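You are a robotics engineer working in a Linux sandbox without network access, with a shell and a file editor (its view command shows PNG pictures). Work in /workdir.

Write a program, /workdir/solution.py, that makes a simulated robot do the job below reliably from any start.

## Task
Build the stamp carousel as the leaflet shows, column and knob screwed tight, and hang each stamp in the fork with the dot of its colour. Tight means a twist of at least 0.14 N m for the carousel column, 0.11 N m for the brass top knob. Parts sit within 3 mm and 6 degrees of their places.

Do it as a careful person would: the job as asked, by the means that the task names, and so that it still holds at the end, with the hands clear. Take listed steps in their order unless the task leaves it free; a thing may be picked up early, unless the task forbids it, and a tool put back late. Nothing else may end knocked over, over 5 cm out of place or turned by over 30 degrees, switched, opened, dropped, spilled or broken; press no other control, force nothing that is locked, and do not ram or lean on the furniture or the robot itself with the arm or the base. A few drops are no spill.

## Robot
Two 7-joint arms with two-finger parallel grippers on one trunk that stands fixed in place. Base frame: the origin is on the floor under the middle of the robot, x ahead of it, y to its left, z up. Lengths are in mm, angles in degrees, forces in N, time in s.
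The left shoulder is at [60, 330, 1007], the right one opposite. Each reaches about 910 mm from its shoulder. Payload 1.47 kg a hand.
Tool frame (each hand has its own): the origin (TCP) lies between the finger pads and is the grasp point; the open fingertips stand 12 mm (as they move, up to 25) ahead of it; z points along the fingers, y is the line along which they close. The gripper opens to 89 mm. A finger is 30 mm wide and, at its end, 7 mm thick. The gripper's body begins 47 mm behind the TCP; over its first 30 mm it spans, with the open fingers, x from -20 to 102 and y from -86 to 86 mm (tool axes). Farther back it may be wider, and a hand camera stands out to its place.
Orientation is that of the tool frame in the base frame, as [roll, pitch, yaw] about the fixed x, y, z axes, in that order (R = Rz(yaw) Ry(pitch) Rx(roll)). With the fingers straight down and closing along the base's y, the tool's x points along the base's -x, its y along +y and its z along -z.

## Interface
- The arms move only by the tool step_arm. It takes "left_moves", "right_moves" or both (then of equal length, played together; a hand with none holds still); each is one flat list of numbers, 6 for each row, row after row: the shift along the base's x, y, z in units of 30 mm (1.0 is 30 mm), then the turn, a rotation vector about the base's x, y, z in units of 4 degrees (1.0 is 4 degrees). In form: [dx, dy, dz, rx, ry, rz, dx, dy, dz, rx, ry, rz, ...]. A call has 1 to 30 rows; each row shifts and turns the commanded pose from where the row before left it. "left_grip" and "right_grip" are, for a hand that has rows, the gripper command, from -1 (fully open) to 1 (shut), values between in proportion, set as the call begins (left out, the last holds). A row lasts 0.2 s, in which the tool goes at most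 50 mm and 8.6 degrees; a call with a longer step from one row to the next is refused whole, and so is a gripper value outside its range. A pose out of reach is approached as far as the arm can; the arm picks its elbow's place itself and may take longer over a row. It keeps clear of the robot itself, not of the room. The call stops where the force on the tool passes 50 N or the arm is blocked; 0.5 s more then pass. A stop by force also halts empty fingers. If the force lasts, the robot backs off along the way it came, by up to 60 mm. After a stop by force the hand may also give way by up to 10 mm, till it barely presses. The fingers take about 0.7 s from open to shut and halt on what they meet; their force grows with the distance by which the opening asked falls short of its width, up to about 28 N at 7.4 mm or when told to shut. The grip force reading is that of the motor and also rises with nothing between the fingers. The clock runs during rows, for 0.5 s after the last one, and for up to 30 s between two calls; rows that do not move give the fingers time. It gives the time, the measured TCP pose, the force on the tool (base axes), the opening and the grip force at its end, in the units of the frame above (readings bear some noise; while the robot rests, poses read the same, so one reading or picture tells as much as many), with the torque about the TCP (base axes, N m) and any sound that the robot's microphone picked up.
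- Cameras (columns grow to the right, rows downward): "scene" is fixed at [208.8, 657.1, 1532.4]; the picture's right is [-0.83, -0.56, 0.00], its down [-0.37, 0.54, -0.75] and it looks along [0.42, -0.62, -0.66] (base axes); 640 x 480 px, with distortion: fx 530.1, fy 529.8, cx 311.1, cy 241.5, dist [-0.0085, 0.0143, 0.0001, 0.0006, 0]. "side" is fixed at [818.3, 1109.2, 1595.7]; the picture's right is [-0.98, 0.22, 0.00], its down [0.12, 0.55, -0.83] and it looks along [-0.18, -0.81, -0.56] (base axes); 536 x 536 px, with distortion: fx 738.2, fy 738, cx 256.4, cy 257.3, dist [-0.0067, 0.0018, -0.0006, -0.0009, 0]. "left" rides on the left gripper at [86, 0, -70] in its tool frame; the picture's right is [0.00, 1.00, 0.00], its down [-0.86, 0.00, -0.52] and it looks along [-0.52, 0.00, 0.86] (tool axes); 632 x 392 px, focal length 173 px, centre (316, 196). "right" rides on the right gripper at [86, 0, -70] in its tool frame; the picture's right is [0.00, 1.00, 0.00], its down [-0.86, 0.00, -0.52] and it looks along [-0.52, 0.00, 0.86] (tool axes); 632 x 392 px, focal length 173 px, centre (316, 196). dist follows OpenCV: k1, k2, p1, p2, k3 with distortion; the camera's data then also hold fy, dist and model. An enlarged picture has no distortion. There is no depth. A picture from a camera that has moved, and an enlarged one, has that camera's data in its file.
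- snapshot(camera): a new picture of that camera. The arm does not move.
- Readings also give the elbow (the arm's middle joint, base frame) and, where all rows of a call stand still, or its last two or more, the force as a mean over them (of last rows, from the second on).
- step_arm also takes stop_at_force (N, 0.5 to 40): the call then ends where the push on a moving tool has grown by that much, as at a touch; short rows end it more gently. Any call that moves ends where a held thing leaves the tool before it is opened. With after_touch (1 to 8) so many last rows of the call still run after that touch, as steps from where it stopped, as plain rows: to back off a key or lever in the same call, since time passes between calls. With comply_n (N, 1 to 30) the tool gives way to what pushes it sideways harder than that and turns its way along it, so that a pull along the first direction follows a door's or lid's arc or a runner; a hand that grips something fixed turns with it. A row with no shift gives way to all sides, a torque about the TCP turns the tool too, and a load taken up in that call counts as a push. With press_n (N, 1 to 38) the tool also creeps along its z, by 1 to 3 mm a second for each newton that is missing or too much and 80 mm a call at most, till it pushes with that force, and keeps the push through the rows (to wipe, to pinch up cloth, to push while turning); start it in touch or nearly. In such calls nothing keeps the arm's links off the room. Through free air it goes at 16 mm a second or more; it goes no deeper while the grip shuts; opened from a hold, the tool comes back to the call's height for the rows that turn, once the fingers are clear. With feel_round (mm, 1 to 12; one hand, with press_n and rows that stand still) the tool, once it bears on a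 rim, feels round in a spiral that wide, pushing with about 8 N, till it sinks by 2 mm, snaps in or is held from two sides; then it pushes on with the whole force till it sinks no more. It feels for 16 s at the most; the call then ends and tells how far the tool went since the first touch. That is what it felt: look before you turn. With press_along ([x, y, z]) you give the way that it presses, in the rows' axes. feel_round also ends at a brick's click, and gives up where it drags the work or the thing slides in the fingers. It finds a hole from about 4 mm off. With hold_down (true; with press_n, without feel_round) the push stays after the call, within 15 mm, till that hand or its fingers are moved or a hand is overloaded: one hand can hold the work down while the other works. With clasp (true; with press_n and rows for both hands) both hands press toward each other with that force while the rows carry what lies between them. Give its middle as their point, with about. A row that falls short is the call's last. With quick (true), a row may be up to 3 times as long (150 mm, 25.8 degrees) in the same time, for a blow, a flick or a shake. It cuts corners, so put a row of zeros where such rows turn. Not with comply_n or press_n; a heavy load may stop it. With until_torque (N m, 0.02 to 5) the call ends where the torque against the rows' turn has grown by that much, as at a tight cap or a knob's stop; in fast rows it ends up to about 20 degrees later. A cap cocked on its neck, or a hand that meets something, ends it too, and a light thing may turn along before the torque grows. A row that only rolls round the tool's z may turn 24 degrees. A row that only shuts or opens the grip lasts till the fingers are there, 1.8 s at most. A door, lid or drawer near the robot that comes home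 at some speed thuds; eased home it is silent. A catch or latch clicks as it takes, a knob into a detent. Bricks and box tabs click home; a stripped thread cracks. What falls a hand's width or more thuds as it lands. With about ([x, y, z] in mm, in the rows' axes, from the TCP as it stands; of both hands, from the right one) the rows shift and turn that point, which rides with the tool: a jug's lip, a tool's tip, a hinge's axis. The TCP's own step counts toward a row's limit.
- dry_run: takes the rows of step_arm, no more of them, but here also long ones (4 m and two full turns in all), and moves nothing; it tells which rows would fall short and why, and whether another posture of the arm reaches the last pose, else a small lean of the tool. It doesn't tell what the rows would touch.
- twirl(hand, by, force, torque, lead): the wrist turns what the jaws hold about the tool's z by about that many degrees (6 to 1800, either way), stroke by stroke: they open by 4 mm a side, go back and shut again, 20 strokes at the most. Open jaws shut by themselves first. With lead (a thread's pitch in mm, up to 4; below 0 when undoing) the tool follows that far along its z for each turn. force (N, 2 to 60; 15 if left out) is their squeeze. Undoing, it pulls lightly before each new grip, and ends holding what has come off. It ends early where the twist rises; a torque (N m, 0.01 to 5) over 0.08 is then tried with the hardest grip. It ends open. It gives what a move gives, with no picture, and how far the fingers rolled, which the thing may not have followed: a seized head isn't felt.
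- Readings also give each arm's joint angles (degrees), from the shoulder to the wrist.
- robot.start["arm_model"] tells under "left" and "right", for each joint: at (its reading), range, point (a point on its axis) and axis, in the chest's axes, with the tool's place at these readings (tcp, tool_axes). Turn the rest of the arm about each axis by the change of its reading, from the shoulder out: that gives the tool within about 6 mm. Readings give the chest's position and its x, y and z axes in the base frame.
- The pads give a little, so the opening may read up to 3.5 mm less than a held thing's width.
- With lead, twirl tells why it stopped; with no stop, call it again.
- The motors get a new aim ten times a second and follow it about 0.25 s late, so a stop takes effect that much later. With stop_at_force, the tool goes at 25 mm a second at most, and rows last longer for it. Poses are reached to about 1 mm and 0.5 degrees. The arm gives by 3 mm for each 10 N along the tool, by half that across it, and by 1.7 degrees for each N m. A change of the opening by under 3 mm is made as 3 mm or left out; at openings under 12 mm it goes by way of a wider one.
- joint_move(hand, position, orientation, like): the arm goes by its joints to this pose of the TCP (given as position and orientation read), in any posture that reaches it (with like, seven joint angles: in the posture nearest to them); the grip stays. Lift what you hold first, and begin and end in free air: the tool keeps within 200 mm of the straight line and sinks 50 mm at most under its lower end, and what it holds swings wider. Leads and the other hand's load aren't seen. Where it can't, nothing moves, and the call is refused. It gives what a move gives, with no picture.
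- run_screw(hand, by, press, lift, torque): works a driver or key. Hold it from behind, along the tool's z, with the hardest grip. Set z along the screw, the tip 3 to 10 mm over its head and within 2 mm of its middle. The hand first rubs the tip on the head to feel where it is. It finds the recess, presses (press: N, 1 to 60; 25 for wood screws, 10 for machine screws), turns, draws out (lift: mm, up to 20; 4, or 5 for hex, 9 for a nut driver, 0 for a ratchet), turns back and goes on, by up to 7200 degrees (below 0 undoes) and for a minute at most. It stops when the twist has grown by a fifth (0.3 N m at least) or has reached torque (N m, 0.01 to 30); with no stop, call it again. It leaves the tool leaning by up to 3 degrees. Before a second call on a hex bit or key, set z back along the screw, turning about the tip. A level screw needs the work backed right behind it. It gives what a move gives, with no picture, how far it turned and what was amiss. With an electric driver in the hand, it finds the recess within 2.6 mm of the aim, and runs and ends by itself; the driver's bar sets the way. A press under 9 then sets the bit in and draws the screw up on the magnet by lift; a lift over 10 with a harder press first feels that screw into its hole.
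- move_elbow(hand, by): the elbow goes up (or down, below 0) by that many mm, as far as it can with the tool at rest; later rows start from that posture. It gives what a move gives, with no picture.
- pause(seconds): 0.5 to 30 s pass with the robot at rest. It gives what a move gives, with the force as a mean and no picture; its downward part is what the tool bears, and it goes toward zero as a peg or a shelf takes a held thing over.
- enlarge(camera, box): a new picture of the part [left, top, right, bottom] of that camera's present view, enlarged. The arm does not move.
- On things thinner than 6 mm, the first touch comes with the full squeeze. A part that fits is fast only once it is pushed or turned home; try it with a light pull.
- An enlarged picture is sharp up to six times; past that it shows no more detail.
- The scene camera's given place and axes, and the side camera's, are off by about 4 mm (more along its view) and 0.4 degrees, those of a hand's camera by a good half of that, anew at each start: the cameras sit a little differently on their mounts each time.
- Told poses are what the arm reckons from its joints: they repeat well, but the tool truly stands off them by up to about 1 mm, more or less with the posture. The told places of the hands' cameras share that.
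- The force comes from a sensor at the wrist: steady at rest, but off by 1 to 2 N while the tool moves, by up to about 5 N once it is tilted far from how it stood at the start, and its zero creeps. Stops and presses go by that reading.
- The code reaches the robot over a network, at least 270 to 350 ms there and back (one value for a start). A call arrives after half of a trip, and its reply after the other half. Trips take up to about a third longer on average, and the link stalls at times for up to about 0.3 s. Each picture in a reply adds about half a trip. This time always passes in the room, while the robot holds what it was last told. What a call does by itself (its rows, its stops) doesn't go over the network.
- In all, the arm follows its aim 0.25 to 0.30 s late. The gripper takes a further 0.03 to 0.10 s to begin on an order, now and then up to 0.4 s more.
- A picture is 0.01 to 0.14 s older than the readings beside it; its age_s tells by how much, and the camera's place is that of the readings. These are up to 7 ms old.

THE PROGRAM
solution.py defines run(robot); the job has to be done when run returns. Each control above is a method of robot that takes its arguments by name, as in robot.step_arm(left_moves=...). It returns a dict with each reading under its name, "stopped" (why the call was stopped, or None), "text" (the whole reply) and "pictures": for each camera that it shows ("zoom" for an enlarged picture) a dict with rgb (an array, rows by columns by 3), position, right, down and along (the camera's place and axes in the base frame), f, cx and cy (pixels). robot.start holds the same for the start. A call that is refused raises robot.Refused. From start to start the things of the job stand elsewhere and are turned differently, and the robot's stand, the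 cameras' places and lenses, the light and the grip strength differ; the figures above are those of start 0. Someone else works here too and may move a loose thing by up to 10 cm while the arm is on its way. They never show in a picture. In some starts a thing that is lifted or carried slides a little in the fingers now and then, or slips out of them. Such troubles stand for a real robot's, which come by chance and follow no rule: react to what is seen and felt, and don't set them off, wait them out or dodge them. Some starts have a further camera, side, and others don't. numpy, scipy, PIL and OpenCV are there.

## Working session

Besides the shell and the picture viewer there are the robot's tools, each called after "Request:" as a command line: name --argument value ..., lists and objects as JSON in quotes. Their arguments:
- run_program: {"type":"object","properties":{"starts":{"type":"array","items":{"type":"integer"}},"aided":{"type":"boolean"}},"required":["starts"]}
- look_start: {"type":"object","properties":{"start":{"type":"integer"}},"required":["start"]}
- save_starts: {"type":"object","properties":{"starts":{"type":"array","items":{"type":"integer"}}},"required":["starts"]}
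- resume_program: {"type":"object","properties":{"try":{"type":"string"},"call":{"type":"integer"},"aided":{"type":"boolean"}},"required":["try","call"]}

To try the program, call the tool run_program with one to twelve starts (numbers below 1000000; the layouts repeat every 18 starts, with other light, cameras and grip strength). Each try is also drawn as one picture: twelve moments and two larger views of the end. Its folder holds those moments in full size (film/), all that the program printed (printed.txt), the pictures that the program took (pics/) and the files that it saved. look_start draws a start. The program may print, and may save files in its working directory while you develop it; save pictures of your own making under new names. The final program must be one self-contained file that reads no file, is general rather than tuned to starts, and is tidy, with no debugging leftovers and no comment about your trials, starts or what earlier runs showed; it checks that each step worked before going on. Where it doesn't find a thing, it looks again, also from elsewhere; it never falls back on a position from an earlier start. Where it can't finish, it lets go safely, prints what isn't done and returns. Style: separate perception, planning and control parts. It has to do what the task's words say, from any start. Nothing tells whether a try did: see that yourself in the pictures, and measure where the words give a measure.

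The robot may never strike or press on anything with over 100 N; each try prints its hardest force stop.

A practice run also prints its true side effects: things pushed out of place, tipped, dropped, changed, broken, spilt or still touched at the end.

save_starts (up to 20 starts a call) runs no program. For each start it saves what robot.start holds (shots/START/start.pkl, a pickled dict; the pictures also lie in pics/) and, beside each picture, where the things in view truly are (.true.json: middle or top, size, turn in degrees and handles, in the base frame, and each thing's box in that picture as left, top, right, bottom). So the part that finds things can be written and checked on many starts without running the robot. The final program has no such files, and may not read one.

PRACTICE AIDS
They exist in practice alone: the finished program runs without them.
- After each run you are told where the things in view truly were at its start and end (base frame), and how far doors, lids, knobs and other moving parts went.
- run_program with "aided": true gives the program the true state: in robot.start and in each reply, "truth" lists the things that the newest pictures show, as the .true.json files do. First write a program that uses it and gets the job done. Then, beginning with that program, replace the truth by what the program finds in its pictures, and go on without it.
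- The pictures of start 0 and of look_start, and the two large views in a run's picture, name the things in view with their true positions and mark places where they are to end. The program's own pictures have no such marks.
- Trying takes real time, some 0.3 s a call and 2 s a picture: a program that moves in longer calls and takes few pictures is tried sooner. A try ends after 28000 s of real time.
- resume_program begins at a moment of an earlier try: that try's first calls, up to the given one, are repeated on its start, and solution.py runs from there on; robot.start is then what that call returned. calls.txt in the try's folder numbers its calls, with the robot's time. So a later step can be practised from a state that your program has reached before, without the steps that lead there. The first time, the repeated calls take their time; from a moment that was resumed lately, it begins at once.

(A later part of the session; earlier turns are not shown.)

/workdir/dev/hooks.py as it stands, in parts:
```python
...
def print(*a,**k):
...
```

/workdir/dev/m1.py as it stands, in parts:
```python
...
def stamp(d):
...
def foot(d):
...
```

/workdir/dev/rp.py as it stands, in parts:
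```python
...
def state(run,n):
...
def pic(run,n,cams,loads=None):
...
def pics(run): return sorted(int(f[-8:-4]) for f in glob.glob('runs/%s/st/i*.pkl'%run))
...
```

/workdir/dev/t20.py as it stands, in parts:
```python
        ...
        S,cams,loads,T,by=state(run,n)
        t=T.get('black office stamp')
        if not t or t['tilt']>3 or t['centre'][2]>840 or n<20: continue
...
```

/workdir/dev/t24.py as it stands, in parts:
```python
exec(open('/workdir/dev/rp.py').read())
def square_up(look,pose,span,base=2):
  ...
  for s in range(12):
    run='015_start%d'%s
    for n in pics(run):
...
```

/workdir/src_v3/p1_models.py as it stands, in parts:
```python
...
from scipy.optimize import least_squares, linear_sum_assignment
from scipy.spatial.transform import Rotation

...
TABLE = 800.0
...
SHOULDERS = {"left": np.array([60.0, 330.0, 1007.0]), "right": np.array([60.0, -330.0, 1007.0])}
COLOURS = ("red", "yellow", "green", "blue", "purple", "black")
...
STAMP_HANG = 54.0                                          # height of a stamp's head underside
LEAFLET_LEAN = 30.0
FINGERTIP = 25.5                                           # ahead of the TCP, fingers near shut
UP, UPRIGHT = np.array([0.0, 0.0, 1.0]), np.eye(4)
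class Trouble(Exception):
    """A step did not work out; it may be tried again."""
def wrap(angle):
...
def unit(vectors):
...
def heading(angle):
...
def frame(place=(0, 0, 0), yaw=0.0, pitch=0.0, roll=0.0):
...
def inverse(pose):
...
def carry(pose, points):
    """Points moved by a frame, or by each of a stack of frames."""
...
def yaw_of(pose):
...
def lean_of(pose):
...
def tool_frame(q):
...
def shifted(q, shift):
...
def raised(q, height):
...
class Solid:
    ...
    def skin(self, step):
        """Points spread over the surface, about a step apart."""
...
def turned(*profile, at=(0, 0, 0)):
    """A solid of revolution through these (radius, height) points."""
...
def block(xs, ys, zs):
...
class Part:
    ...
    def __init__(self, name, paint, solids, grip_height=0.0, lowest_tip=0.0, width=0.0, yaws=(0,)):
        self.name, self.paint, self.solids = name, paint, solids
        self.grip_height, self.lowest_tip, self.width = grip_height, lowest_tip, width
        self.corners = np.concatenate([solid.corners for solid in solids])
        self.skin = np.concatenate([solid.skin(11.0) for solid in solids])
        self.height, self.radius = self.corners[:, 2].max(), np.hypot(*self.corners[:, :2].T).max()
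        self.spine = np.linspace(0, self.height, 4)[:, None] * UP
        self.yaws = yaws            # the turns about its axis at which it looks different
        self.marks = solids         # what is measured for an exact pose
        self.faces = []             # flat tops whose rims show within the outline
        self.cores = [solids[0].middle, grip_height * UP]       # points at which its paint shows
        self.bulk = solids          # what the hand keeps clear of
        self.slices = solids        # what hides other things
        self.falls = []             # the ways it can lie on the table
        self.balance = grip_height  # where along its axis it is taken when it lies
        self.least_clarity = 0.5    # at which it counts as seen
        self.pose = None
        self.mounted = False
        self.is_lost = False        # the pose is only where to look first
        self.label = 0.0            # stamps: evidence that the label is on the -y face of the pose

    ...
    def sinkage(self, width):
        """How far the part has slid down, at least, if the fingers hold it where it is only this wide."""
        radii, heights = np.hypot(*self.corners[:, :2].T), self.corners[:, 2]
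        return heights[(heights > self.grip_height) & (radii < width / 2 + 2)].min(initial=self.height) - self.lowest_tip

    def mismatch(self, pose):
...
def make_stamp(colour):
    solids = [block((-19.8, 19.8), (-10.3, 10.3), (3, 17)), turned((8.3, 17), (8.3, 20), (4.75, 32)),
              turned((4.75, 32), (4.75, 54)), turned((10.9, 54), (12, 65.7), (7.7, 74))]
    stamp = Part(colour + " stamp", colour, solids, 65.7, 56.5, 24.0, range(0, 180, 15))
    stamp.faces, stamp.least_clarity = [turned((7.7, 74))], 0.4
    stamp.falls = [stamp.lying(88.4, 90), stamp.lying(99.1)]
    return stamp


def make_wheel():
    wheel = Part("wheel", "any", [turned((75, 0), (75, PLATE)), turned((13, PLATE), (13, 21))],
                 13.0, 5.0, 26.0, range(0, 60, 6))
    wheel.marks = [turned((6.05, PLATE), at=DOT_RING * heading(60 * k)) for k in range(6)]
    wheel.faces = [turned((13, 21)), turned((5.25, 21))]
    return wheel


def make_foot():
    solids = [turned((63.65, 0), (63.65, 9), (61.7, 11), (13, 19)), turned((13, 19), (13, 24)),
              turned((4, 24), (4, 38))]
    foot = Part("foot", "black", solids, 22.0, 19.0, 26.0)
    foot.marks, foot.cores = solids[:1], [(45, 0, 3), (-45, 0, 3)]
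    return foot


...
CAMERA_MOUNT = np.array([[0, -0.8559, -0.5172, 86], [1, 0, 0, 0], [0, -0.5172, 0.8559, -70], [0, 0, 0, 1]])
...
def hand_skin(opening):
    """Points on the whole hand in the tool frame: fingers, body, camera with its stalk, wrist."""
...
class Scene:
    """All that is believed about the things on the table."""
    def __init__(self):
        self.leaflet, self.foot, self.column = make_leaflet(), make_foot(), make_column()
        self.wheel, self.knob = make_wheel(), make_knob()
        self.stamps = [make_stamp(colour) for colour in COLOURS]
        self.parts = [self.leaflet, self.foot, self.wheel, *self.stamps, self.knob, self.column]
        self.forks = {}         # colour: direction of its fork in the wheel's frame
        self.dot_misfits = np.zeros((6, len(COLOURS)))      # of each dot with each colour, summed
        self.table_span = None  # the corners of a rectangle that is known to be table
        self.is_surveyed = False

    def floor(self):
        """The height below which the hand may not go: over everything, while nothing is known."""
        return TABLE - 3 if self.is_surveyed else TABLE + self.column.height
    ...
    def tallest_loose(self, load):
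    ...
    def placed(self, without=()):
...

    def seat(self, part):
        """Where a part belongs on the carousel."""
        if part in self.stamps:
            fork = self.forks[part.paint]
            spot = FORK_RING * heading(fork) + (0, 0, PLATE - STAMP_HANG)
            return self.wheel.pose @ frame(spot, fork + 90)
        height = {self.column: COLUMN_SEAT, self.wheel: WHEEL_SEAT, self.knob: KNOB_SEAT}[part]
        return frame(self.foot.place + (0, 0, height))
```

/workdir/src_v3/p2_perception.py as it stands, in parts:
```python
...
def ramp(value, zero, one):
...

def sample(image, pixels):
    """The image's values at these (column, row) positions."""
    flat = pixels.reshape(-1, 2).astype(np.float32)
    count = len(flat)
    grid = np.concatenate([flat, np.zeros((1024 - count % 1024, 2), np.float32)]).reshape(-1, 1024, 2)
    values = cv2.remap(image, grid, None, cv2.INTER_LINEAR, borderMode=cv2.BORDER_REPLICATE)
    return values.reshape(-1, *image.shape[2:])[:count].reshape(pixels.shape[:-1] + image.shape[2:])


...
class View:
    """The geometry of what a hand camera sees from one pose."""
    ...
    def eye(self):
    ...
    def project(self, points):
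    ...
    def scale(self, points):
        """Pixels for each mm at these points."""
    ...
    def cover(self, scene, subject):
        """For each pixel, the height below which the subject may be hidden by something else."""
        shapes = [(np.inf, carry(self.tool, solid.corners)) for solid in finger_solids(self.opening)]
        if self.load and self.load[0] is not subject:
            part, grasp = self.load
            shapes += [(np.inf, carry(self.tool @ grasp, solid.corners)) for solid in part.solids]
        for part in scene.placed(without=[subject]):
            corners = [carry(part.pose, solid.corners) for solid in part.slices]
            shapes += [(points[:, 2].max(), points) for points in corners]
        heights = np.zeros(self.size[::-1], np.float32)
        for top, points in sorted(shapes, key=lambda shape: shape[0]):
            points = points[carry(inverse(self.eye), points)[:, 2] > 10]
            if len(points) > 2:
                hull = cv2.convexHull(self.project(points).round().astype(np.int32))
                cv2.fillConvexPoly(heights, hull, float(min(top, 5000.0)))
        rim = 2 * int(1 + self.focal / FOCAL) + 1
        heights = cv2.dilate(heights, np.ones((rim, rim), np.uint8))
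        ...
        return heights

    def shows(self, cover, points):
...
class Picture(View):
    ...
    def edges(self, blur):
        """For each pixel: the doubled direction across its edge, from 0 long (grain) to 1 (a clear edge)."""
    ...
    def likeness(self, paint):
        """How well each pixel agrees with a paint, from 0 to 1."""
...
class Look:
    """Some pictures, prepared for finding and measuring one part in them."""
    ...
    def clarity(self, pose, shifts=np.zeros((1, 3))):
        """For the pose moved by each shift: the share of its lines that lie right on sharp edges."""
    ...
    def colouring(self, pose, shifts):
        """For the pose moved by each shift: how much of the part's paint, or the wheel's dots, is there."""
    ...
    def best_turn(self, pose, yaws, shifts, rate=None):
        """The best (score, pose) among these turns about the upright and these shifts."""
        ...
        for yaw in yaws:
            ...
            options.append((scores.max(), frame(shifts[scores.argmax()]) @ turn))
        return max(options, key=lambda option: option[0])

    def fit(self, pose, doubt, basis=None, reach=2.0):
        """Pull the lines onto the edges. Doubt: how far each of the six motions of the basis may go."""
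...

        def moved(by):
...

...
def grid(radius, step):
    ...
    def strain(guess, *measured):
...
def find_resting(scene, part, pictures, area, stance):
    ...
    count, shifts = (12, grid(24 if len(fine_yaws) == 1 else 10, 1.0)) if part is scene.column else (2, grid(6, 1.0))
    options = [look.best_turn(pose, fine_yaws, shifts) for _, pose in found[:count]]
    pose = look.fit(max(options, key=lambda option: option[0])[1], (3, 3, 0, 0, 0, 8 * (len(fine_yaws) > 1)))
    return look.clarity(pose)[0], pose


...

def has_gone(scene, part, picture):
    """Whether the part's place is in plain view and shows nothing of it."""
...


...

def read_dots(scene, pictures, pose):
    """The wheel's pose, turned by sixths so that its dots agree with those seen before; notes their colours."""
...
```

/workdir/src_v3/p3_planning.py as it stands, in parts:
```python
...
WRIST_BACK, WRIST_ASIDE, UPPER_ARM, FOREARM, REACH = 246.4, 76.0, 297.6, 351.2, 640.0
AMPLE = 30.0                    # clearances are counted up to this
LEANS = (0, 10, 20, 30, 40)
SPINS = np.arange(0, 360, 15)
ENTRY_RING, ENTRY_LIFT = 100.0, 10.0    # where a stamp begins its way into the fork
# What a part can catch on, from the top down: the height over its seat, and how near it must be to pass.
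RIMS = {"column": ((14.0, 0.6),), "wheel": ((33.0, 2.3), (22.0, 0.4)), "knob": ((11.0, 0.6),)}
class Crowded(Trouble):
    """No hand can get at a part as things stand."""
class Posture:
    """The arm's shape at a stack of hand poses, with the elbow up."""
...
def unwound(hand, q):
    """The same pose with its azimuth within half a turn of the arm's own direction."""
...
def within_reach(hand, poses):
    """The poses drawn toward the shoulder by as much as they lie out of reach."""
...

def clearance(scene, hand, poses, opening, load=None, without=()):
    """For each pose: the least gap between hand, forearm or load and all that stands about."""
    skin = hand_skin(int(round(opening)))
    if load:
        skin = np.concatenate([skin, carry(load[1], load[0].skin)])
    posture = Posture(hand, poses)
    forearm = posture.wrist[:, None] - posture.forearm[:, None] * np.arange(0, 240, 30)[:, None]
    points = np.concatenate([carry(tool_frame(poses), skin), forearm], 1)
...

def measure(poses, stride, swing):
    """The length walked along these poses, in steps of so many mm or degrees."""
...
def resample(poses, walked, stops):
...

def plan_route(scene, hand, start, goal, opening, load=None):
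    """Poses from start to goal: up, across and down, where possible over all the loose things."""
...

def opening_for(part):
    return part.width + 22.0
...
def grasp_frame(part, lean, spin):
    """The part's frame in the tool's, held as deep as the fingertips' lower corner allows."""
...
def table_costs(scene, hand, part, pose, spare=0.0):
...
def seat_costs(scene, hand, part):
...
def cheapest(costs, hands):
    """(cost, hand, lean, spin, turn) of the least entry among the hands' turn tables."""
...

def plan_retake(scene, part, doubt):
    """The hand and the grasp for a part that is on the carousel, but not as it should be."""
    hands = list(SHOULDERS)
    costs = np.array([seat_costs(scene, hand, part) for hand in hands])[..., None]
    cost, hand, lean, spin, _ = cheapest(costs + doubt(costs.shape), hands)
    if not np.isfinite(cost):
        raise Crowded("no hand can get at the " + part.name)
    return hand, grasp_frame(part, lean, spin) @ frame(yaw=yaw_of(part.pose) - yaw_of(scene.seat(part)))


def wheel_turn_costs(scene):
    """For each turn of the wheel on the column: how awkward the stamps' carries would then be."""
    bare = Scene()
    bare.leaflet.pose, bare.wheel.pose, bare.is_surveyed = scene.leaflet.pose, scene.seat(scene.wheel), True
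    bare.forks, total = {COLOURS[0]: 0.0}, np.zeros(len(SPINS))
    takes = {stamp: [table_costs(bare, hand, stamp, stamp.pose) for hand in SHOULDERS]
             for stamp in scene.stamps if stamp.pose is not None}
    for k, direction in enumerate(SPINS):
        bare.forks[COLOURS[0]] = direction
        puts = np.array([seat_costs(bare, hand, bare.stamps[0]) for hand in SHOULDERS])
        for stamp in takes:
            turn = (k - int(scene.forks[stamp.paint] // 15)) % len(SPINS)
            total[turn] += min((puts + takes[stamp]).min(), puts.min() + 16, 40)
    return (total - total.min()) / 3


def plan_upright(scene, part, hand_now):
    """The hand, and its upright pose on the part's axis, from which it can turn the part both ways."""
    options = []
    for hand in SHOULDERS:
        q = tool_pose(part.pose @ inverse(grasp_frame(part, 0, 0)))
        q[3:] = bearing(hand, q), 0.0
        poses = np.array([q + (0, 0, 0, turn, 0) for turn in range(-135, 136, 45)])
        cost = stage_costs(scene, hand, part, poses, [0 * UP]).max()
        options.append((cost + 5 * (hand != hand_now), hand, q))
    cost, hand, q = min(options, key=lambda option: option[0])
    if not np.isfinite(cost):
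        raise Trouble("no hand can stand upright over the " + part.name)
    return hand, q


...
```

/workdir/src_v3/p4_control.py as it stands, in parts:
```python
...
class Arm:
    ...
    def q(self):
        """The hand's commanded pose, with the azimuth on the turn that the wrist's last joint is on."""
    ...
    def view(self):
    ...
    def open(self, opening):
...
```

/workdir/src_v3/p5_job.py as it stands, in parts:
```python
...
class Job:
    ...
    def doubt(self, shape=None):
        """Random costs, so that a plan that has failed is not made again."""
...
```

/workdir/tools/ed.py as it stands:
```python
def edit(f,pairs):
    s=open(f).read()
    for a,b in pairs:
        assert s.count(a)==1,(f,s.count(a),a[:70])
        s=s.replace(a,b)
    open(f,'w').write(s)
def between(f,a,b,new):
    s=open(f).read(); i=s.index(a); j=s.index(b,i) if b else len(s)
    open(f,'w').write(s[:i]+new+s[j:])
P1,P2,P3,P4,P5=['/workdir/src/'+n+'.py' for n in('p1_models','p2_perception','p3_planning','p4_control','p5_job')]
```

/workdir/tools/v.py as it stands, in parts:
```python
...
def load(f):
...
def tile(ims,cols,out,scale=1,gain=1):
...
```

```bash
cd /workdir
python3 - <<'E'
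exec(open('/workdir/tools/ed.py').read())
edit(P1,[
("""        self.marks = solids         # what is measured for an exact pose
""","""        self.marks = solids         # what is measured for an exact pose
        self.landmarks = self.corners[::7]      # what a good view of it shows
"""),
("""    stamp.faces, stamp.least_clarity = [turned((7.7, 74))], 0.4
""","""    stamp.faces, stamp.landmarks, stamp.least_clarity = [turned((7.7, 74))], solids[0].skin(8.0), 0.4
"""),
("solids = [block((-19.8, 19.8), (-10.3, 10.3), (3, 17)), turned((8.3, 17), (8.3, 20), (4.75, 32)),",
 "length, depth, top = STAMP_BLOCK\n    solids = [block((-length, length), (-depth, depth), (3, top)), turned((8.3, top), (8.3, 20), (4.75, 32)),"),
("""LEAFLET_LEAN = 30.0""","""STAMP_BLOCK = 19.8, 10.3, 17.0                             # half length, half depth and top of its block
LEAFLET_LEAN = 30.0"""),
("""    wheel.faces = [turned((13, 21)), turned((5.25, 21))]
""","""    wheel.faces = [turned((13, 21)), turned((5.25, 21))]
    wheel.landmarks = np.concatenate([mark.corners[::7] for mark in wheel.marks])
"""),
("""    foot.marks, foot.cores = solids[:1], [(45, 0, 3), (-45, 0, 3)]
""","""    foot.marks, foot.landmarks, foot.cores = solids[:1], solids[0].corners[::7], [(45, 0, 3), (-45, 0, 3)]
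"""),
("""        heights = np.hypot""" if False else """        return heights[(heights > self.grip_height) & (radii < width / 2 + 2)].min(initial=self.height) - self.lowest_tip
""","""        thin = (heights > self.grip_height) & (radii < width / 2 + 2)
        return heights[thin].min(initial=self.height) - self.lowest_tip
"""),
("""        self.is_surveyed = False

""","""        self.is_surveyed = False
        self.loading_side = 0.0     # the direction in which a fork best faces while it gets its stamp

"""),
("""    def seat(self, part):""","""    def off_loading_side(self, stamp, turn=0.0):
        \"\"\"By what angle the stamp's fork would miss the loading side after this turn of the wheel.\"\"\"
        return abs(wrap(yaw_of(self.wheel.pose) + self.forks[stamp.paint] + turn - self.loading_side))

    def seat(self, part):"""),
])
edit(P2,[
("""        for part in scene.placed(without=[subject]):
            corners = [carry(part.pose, solid.corners) for solid in part.slices]
            shapes += [(points[:, 2].max(), points) for points in corners]
""","""        reach = np.inf          # things that stand farther off than this are behind the subject
        if subject.pose is not None and not subject.is_lost:
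            reach = np.linalg.norm(carry(subject.pose, subject.corners)[:, :2] - self.eye[:2, 3], axis=1).max() + 12
        for part in scene.placed(without=[subject]):
            corners = [carry(part.pose, solid.corners) for solid in part.slices]
            shapes += [(points[:, 2].max(), points) for points in corners if part.radius > 50
                       or np.linalg.norm(points[:, :2] - self.eye[:2, 3], axis=1).min() < reach]
"""),
("""    def fit(self, pose, doubt, basis=None, reach=2.0):""",
'''    def square_up(self, pose, span, slack=3.0):
        """A stamp's pose, spun so that the top of its block runs along the edges near it; and how sharp they are."""
        length, depth, top = STAMP_BLOCK
        halves = np.array([length, depth, length, depth])
        along, out = np.meshgrid(np.linspace(-0.92, 0.92, 25), np.arange(-slack, slack + 0.1, 0.25))
        rims = np.array([carry(frame(yaw=90 * k), np.dstack([along * halves[k], halves[k - 1] + out, top + 0 * out]))
                         for k in range(4)])
        poses = [pose @ frame(yaw=spin) for spin in np.arange(-span, span + 0.1, 0.5)]
        points, scores = np.array([carry(each, rims) for each in poses]), 0.0
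        for picture, cover in self:
            tints, seen = sample(picture.tints, picture.project(points)), picture.shows(cover, points)
            jumps = (tints[:, :, 2:] - tints[:, :, :-2]) * (seen[:, :, 2:] & seen[:, :, :-2])[..., None]
            scores = scores + np.linalg.norm(jumps.mean(3), axis=-1).max(2) @ halves
        return scores.max(), poses[scores.argmax()]

    def fit(self, pose, doubt, basis=None, reach=2.0):'''),
])
between(P2,'def has_gone','def read_dots','''def find_hanging(scene, stamp, picture):
    """The pose of a stamp in its fork, with the turn that its block is seen to have; None if that is unclear."""
    look = Look(scene, stamp, [picture])
    sharpness, pose = look.square_up(stamp.pose, 90, 4.0)
    return pose if sharpness > 4 else None


def has_gone(scene, part, picture):
    """Whether the part's place is in plain view and shows nothing of it."""
    look, is_plain = Look(scene, part, [picture]), part is scene.column
    in_view = picture.shows(look.covers[0], carry(part.pose, part.skin)).mean() > 0.8
    if not in_view or picture.scale(part.place) < (0.6 if is_plain else 0.42):
        return False
    has_paint = not is_plain and look.colouring(part.pose, grid(3, 3)).max() > 0.3
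    return not has_paint and look.clarity(part.pose, grid(4, 1)).max() < 0.3


def find_in_fingers(scene, picture):
    """The (score, grasp) of the held part. It mostly has only spun or sunk; more takes clear evidence."""
    part, grasp = picture.load
    look, before = Look(scene, part, [picture]), picture.tool @ grasp
    grip = carry(before, part.grip_height * UP)
    upright, pivot = frame(grip, yaw_of(picture.tool)), picture.tool @ frame(carry(grasp, part.grip_height * UP))
    can_spin = len(part.yaws) > 1 and lean_of(before) < 30

    def rate(pose, shifts):
        change = carry(pose, part.corners[::5]) + shifts[:, None] - carry(before, part.corners[::5])
        change = np.linalg.norm(change, axis=2).max(1)
        return look.clarity(pose, shifts) - 0.05 * ramp(change, 1.5, 4) - 0.003 * change

    def shifts_of(xs, ys, zs):
        return np.stack(np.meshgrid(xs, ys, zs), -1).reshape(-1, 3) @ upright[:3, :3].T

    spins = range(-18, 19, 2) if can_spin else (0,)
    score, pose = look.best_turn(before, spins, shifts_of(0, (-0.5, 0, 0.5), np.arange(-22, 2, 0.5)), rate)
    swings = [pivot @ frame(pitch=swing) @ inverse(pivot) @ pose for swing in np.arange(-20, 21, 2)]
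    shifts = shifts_of(np.arange(-6, 7), (-1, 0, 1), np.arange(-8, 9))
    swung_score, swung = best_of(look.best_turn(each, (0,), shifts, rate) for each in swings)
    if swung_score > max(1.4 * score, 0.4):
        pose = look.fit(swung, (0.7, 0.3, 0.7, 0.3, 1.0, 3.0 * can_spin), pivot)
        score = look.clarity(pose)[0]
    else:
        pose = look.fit(pose, (0, 0.5, 1.0, 0.5, 0.5, 2.0 * can_spin), upright)
        sunk, spun = (carry(pose, part.grip_height * UP) - grip) * UP, yaw_of(pose @ inverse(before)) * can_spin
        score, pose = look.clarity(pose)[0], frame(grip + sunk, spun) @ frame(-grip) @ before
    if can_spin and part in scene.stamps:
        pose = look.square_up(pose, 25)[1]
    return score, inverse(picture.tool) @ pose


def label_evidence(scene, stamp, pictures, pose):
    """Above zero if the label is on the -y face of a stamp at this pose, below zero if on the other.

    A label shows by its lettering or by the lack of paint. From afar, a shaded one looks black."""
    evidence, xs = 0.0, np.linspace(-14, 14, 29)
    for picture, cover in Look(scene, stamp, pictures):
        is_sharp = ramp(picture.scale(pose[:3, 3]), 1.0, 1.6)
        for side in (-1, 1):
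            face = carry(pose, [[(x, STAMP_BLOCK[1] * side, z) for z in (8, 10, 12)] for x in xs])
            facing = side * pose[:3, 1] @ unit(picture.eye[:3, 3] - face.mean((0, 1)))
            weight = ramp(facing, 0.25, 0.5) * ramp(picture.shows(cover, face).mean(), 0.85, 1.0)
            tints = sample(picture.tints, picture.project(face)).reshape(len(xs), -1)
            ripple = (tints - np.polyval(np.polyfit(xs, tints, 1), xs[:, None])).std(0).reshape(3, 3)
            lettered = ramp(np.median(np.linalg.norm(ripple, axis=1)), 0.11, 0.18)
            bare = ramp(sample(picture.likeness(stamp.paint), picture.project(face)).mean(), 0.4, 0.1)
            plain = (1 - max(bare, lettered)) * (is_sharp if stamp.paint == "black" else 1)
            evidence += side * weight * (plain - max(bare, lettered * is_sharp))
    return float(evidence)


''')
edit(P2,[("""def sample(image, pixels):""",'''def best_of(options):
    """The (score, thing) pair with the highest score."""
    return max(options, key=lambda option: option[0])


def sample(image, pixels):'''),
("""        return max(options, key=lambda option: option[0])

    def square_up""","""        return best_of(options)

    def square_up"""),
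("""    options = [look.best_turn(pose, fine_yaws, shifts) for _, pose in found[:count]]
    pose = look.fit(max(options, key=lambda option: option[0])[1], (3, 3, 0, 0, 0, 8 * (len(fine_yaws) > 1)))
""","""    _, pose = best_of(look.best_turn(pose, fine_yaws, shifts) for _, pose in found[:count])
    pose = look.fit(pose, (3, 3, 0, 0, 0, 8 * (len(fine_yaws) > 1)))
""")])
E
cat > dev/t21.py <<'E'
exec(open('/workdir/dev/rp.py').read())
R=[]
for s in range(12):
    run='015_start%d'%s
    for n in pics(run):
        if n<40: continue
        S,cams,loads,T,by=state(run,n); p=None
        for c in COLOURS:
            t=T.get(c+' office stamp'); st=by[c+' stamp']
            if not t or t['tilt']>3 or (t['centre'][2]>840 and not st.mounted) or st.pose is None or st.is_lost: continue
            pose=frame([*t['centre'][:2],t['centre'][2]-37],t['yaw'])
            if np.linalg.norm(pose[:3,3]-st.place)>4: continue
            if p is None: p=pic(run,n,cams,loads)
            px=p.project(carry(pose,[(0,0,10)]))[0]
            if not(20<px[0]<p.size[0]-20 and 20<px[1]<p.size[1]-20): continue
            P=Look(S,st,[p]).fit(pose,(1,1,0,0,0,1)) if not st.mounted else pose
            fac=pose[:3,1]@unit(p.eye[:3,3]-pose[:3,3])
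            R.append((s,n,COLOURS.index(c),fac,p.scale(pose[:3,3]),label_evidence(S,st,[p],P),st.mounted))
R=np.array(R,float); print(len(R)); print('wrong',R[R[:,5]<-0.02])
for b in (0,1):
  for lo,hi in((0,1.3),(1.3,9)):
    for sg in (-1,1):
        A=R[((R[:,2]==5)==b)&(R[:,4]>lo)&(R[:,4]<hi)&(R[:,3]*sg>0.55)&(R[:,6]==0)]; print(b,lo,sg,np.sort(A[:,5]).round(1)[:40])
E
python3 dev/t21.py
```

```text
2356
wrong [[  0.    58.     2.    -0.37   0.5   -0.34   0.  ]
 [  4.   364.     5.    -0.47   1.06  -0.09   1.  ]]
0 0 -1 [0.  0.  0.  0.  0.  0.  0.  0.  0.  0.  0.  0.  0.  0.  0.  0.  0.5 1.  1.  1.  1.  1.  1.  1.  1.  1.  1.  1.  1.  1.  1.  1.  1.  1.  1.  1.  1.  1.  1.  1. ]
0 0 1 [0.  0.  0.  0.  0.  0.  0.  0.  0.  0.  0.  0.  0.  0.  0.9 1.  1.  1.  1.  1.  1.  1.  1.  1.  1.  1.  1.  1.  1.  1.  1.  1.  1.  1.  1.  1.  1. ]
0 1.3 -1 [0.  0.  0.  0.  0.  0.  0.  0.  0.1 0.8 1.  1.  1.  1.  1.  1.  1.  1.  1.  1.  1.  1.  1.  1.  1.  1.  1.  1.  1. ]
0 1.3 1 [0. 0. 0. 0. 0. 0. 0. 0. 1. 1. 1. 1. 1. 1. 1. 1. 1. 1. 1. 1. 1.]
1 0 -1 [0.  0.  0.  0.  0.  0.  0.  0.  0.  0.  0.  0.  0.  0.  0.  0.  0.  0.  0.  0.  0.  0.  0.  0.  0.  0.  0.  0.  0.  0.  0.  0.  0.  0.  0.  0.  0.  0.3 0.3 1. ]
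1 0 1 [0.  0.  0.  0.  0.  0.  0.  0.  0.  0.  0.1]
1 1.3 -1 [0. 0. 0. 0. 0. 0. 1. 1. 1. 1. 1.]
1 1.3 1 [0. 0. 0. 1. 1.]
```

```bash
cd /workdir; python3 - <<'E'
exec(open('/workdir/tools/ed.py').read())
edit(P1,[("from scipy.spatial.transform import Rotation","from scipy.sparse import coo_matrix\nfrom scipy.sparse.csgraph import dijkstra\nfrom scipy.spatial.transform import Rotation")])
edit(P3,[("LEANS = (0, 10, 20, 30, 40)","LEANS = (0, 10, 20, 30, 40, 50)"),
("""# What a part can catch on""","""CARRY_HEIGHTS = (16, 38, 62, 90, 120, 150, 180, 215)    # of a part's underside over the table
# What a part can catch on"""),
('''def clearance(scene, hand, poses, opening, load=None, without=()):
    """For each pose: the least gap between hand, forearm or load and all that stands about."""
    skin = hand_skin(int(round(opening)))
    if load:
        skin = np.concatenate([skin, carry(load[1], load[0].skin)])
    posture = Posture(hand, poses)
''','''def loaded_skin(opening, load):
    skin = hand_skin(int(round(opening)))
    return np.concatenate([skin, carry(load[1], load[0].skin)]) if load else skin


def clearance(scene, hand, poses, opening, load=None, without=()):
    """For each pose: the least gap between hand, forearm or load and all that stands about."""
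    if len(poses) > 100:
        return np.concatenate([clearance(scene, hand, poses[k:k + 100], opening, load, without)
                               for k in range(0, len(poses), 100)])
    skin, posture = loaded_skin(opening, load), Posture(hand, poses)
'''),
])
between(P3,'def plan_route','def opening_for','''def refine(corners):
    """Poses close enough together for checking the clearance along a route."""
    walked = measure(corners, 9, 4)
    return resample(corners, walked, np.linspace(0, walked[-1], int(walked[-1]) + 3))


def plan_route(scene, hand, start, goal, opening, load=None):
    """Poses from start to goal: up, across and down, where possible over all the loose things."""
    goal = unwound(hand, goal)
    hang = start[2] - carry(tool_frame(start), loaded_skin(opening, load))[:, 2].min()
    is_far = np.linalg.norm(goal[:2] - start[:2]) > 40
    wanted = min(20.0, clearance(scene, hand, np.array([start, goal]), opening, load).min() - 1)
    routes = []
    for rise, inward in itertools.product((0, 25, 50, 80, 120, 170, 230), (0, 90, 180)):
        height = max(start[2], goal[2]) + rise
        above = [np.r_[q[:2], height, q[3:]] for q in (start, goal)]
        middle = shifted((above[0] + above[1]) / 2, (-inward, 0, 0))
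        corners = np.array([start, above[0], middle, above[1], goal])
        too_low = max(0.0, scene.tallest_loose(load) + 15 + hang - height) * is_far
        off_table = max(0.0, scene.table_span[0][0] - middle[0]) if load else 0.0
        routes.append((measure(corners, 1, np.inf)[-1] + 4 * (too_low + off_table), corners))
    if not is_far:
        routes.append((0.0, np.array([start, goal])))
    best = (-np.inf, None)
    for _, corners in sorted(routes, key=lambda route: route[0]):
        poses = refine(corners)
        poses[1:-1] = within_reach(hand, poses[1:-1])
        if Posture(hand, poses[1:-1]).regular.all():
            gap = clearance(scene, hand, poses[1:-1], opening, load).min()
            if gap >= wanted:
                return poses
            best = best_of([best, (gap, poses)])
    if best[0] < min(4.0, wanted):
        raise Trouble("there is no free way for the %s hand" % hand)
    return best[1]


def has_route(scene, hand, start, goal, load):
    try:
        plan_route(scene, hand, unwound(hand, start), goal, load[0].width, load)
    except Trouble:
        return False
    return True


def drop_risk(scene, spots, heights):
    """How much harm a fall from these heights over these spots would do: most near the table's edges."""
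    low, high = scene.table_span
    inside = np.min([spots[..., 0] - low[0], spots[..., 1] - low[1], high[1] - spots[..., 1]], 0)
    return heights / 15 + 40 * np.exp(-np.maximum(inside + 45, 0) / (10 + 0.3 * heights))


def cheapest_path(points, costs, first, last):
    """The flat indices along the cheapest path through a lattice with a cost for each mm; or None."""
    index, points, costs = np.arange(costs.size).reshape(costs.shape), points.reshape(-1, 3), costs.ravel()
    padded = np.pad(index, 1, constant_values=-1)
    neighbours = [np.roll(padded, step, (0, 1, 2))[1:-1, 1:-1, 1:-1] for step in itertools.product((-1, 0, 1), repeat=3)]
    starts, ends = np.tile(index.ravel(), len(neighbours)), np.ravel(neighbours)
    usable = (ends > starts) & np.isfinite(costs[starts] + costs[ends])
    starts, ends = starts[usable], ends[usable]
    weights = (np.linalg.norm(points[starts] - points[ends], axis=1) + 0.1) * (costs[starts] + costs[ends])
    graph = coo_matrix((weights, (starts, ends)), shape=(costs.size, costs.size))
    onward, path = dijkstra(graph, directed=False, indices=last, return_predecessors=True)[1], [first]
    while path[-1] >= 0 and path[-1] != last:
        path.append(onward[path[-1]])
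    return path if path[-1] == last else None


def plan_low_route(scene, hand, start, goal, opening, load):
    """Poses from start to goal that keep the load low, round the other things and off the table's edges."""
    goal = unwound(hand, goal)
    way = (goal - start)[:3] * (1, 1, 0)
    count = int(round(np.linalg.norm(way) / 22))
    if count == 0:
        return plan_route(scene, hand, start, goal, opening, load)
    ground = TABLE + start[2] - carry(tool_frame(start) @ load[1], load[0].corners)[:, 2].min()
    levels = [z for z in ground + np.array(CARRY_HEIGHTS) if min(abs(z - start[2]), abs(z - goal[2])) > 8]
    levels = np.unique([start[2], goal[2], *levels])
    ahead, aside, up = np.meshgrid(np.arange(-3, count + 4) / count, np.arange(-8, 9) * 22, levels, indexing="ij")
    points = start[:3] + np.stack([ahead, aside, up - start[2]], -1) @ [way, unit(np.cross(UP, way)), UP]
    gone, left = (np.linalg.norm(points - q[:3], axis=-1).ravel() for q in (start, goal))
    poses = np.c_[points.reshape(-1, 3), start[3:] + np.outer(gone / (gone + left), goal[3:] - start[3:])]
    ends, posture = [gone.argmin(), left.argmin()], Posture(hand, poses)
    usable = posture.regular & (posture.span < REACH + 3) & (gone + left < 22 * count + 420)
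    usable[ends], gaps = True, np.full(len(poses), -np.inf)
    gaps[usable] = clearance(scene, hand, poses[usable], opening, load)
    least = min(6.0, gaps[ends].min() - 1)
    costs = 1 + drop_risk(scene, poses, np.maximum(poses[:, 2] - ground, 0)) + 25 * ramp(gaps, 17, 5)
    costs[gaps < least] = np.inf
    for _ in range(12):
        path = cheapest_path(points, costs.reshape(ahead.shape), *ends)
        if path is None:
            break
        route = refine(poses[path])
        gaps = clearance(scene, hand, route, opening, load)
        if gaps.min() >= least:
            return route
        nearest = np.argsort(np.linalg.norm(poses[path, :3] - route[gaps.argmin(), :3], axis=1))[:2]
        costs[np.take(path, nearest)] *= 3
    return plan_route(scene, hand, start, goal, opening, load)


def slant(direction, slope):
    """The unit vector that rises at a slope toward a direction."""
    return heading(direction) * np.cos(np.radians(slope)) + UP * np.sin(np.radians(slope))


def plan_viewpoint(scene, hand, view, part, wish, distance, sight=None, sides=()):
    """A hand pose from which the camera sees the part well, turned and tilted much as wished.

    The camera stands over the part, unless the wished direction of the part in the picture
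    (down, right) is given as sight, or the sides from which it should be seen."""
    targets = carry(part.pose, part.landmarks)
    middle = (targets.min(0) + targets.max(0)) / 2
    tilts = (wish[4],) if sight else (0, 15, 30, 45)
    options = np.array(list(itertools.product(
        (0, -25, 25, -50, 50, -90, 90, -130, 130), tilts, (1, 1.2, 1.45, 1.8),
        (-42, -34, -26, -14, 0), (0, -20, 20, -40, 40))), float)
    turn, tilt, far, down, right = options.T
    poses = np.c_[np.zeros((len(options), 3)), wish[3] + turn, tilt]
    eyes = tool_frame(poses) @ CAMERA_MOUNT
    rays = unit(np.c_[np.tan(np.radians(right)), np.tan(np.radians(down)), np.ones(len(options))])
    rays = np.einsum("nij,nj->ni", eyes[:, :3, :3], rays)
    poses[:, :3] = middle - distance * far[:, None] * rays - eyes[:, :3, 3]
    posture = Posture(hand, poses)
    cost = np.abs(turn) / 25 + np.abs(tilt - wish[4]) / 10 + 6 * (far - 1) + posture.strain / 2
    if sight:
        cost += np.hypot(down - sight[0], right - sight[1]) / 10
    elif len(sides):
        cost += 90 * (1 + (rays @ np.transpose(sides)).min(1)) + np.abs(right) / 30
    else:
        cost += 12 * (1 + rays[:, 2]) + np.abs(right) / 20
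    order = [k for k in np.argsort(cost) if posture.reachable[k]]
    best = (np.inf, None)
    for first in range(0, len(order), 30):
        batch = order[first:first + 30]
        for k, gap in zip(batch, clearance(scene, hand, poses[batch], view.opening, view.load)):
            if cost[k] >= best[0]:
                return best[1]
            if gap > 15:
                trial = View(view.camera, tool_frame(poses[k]), view.opening, view.load)
                hidden = 1 - trial.shows(trial.cover(scene, part), targets).mean()
                best = min(best, (cost[k] + 20 * hidden, poses[k]), key=lambda option: option[0])
    if best[1] is None:
        raise Trouble("the %s hand can't get a view of the %s" % (hand, part.name))
    return best[1]


''')
between(P3,'def plan_retake','def plan_upright','''def plan_retake(scene, part, doubt):
    """The hand and the grasp for a part that is on the carousel, but not as it should be."""
    hands, turn = list(SHOULDERS), yaw_of(scene.seat(part)) - yaw_of(part.pose)
    costs = np.array([seat_costs(scene, hand, part) for hand in hands])
    if part in scene.stamps:
        costs = costs + np.roll(costs, -int(round(turn / 15)), 2)
    cost, hand, lean, spin, _ = cheapest((costs + doubt(costs.shape))[..., None], hands)
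    if not np.isfinite(cost):
        raise Crowded("no hand can get at the " + part.name)
    return hand, grasp_frame(part, lean, spin) @ frame(yaw=-turn)


def plan_loading_side(scene):
    """The side of the carousel on which stamps are best hung: near them, in easy reach, off the table's edges."""
    bare, stamps = Scene(), [stamp for stamp in scene.stamps if stamp.pose is not None]
    bare.leaflet.pose, bare.wheel.pose, bare.is_surveyed = scene.leaflet.pose, scene.seat(scene.wheel), True
    takes = [np.mean([min(table_costs(bare, hand, stamp, stamp.pose).min(), 20) for stamp in stamps] or 0)
             for hand in SHOULDERS]
    costs = []
    for direction in SPINS:
        bare.forks[COLOURS[0]] = direction
        entry = scene.foot.spot + (ENTRY_RING + 15) * heading(direction)
        puts = [seat_costs(bare, hand, bare.stamps[0]).min() for hand in SHOULDERS]
        way = np.mean([np.linalg.norm(stamp.spot - entry) for stamp in stamps] or 0)
        costs.append(min(np.add(takes, puts)) + drop_risk(scene, entry, 90.0) + way / 25)
    return SPINS[np.argmin(costs)]


def swung(scene, q, turn):
    """The hand's poses on an arc about the wheel's axis."""
    axis, turns = scene.wheel.place, np.linspace(0, turn, int(abs(turn) / 4) + 2)
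    return np.array([np.r_[carry(frame(axis, each), q[:3] - axis), q[3] + each, q[4]] for each in turns])


def plan_wheel_turn(scene, hand, q, stamp):
    """By how much to turn the wheel with the stamp held in its fork, so that an empty one faces the loading side."""
    waiting = [other for other in scene.stamps if other is not stamp and not other.mounted]
    options = [(0.0, 0.0)] if not waiting else []
    for turn in np.arange(-90.0, 91.0, 5.0) if waiting else ():
        arc = swung(scene, unwound(hand, q), turn)
        poses = np.array([*arc, raised(arc[-1], -ENTRY_LIFT), raised(arc[-1], 30)])
        posture, mounted = Posture(hand, poses), [part for part in scene.placed() if part.mounted]
        is_free = posture.reachable.all() and clearance(scene, hand, poses, opening_for(stamp), without=mounted).min() > 8
        if is_free or turn == 0:
            miss = min(scene.off_loading_side(other, turn) + 30 * other.is_lost for other in waiting)
            options.append((miss / 5 + abs(turn) / 20 + posture.strain[-1], turn))
    return min(options)[1]


''')
E
grep -n "look_at\|plan_viewpoint\|plan_label_view\|wheel_turn_costs" src/*.py
```

```text
src/p3_planning.py:219:def plan_viewpoint(scene, hand, view, part, wish, distance, sight=None, sides=()):
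src/p5_job.py:97:            self.travel(plan_viewpoint(scene, hand, arm.view, scene.foot, wish, distance, sight=sight))
src/p5_job.py:148:    def look_at(self, part, distance, margin, wish):
src/p5_job.py:152:        self.travel(plan_viewpoint(self.scene, arm.hand, arm.view, part, wish, distance, tilts))
src/p5_job.py:160:        return [self.look_at(part, distance, margin, (0, 0, 0, toward + turn, 15)) for turn in turns]
src/p5_job.py:186:                self.travel(plan_label_view(self.scene, arm.hand, arm.view, stamp))
src/p5_job.py:210:        pictures = [self.look_at(base, distance, 12, wish + (0, 0, 0, turn, 0)) for turn in (40, -40)]
src/p5_job.py:419:            seat = self.fetch(part, wheel_turn_costs(scene) if part is scene.wheel else 0 * SPINS)
```

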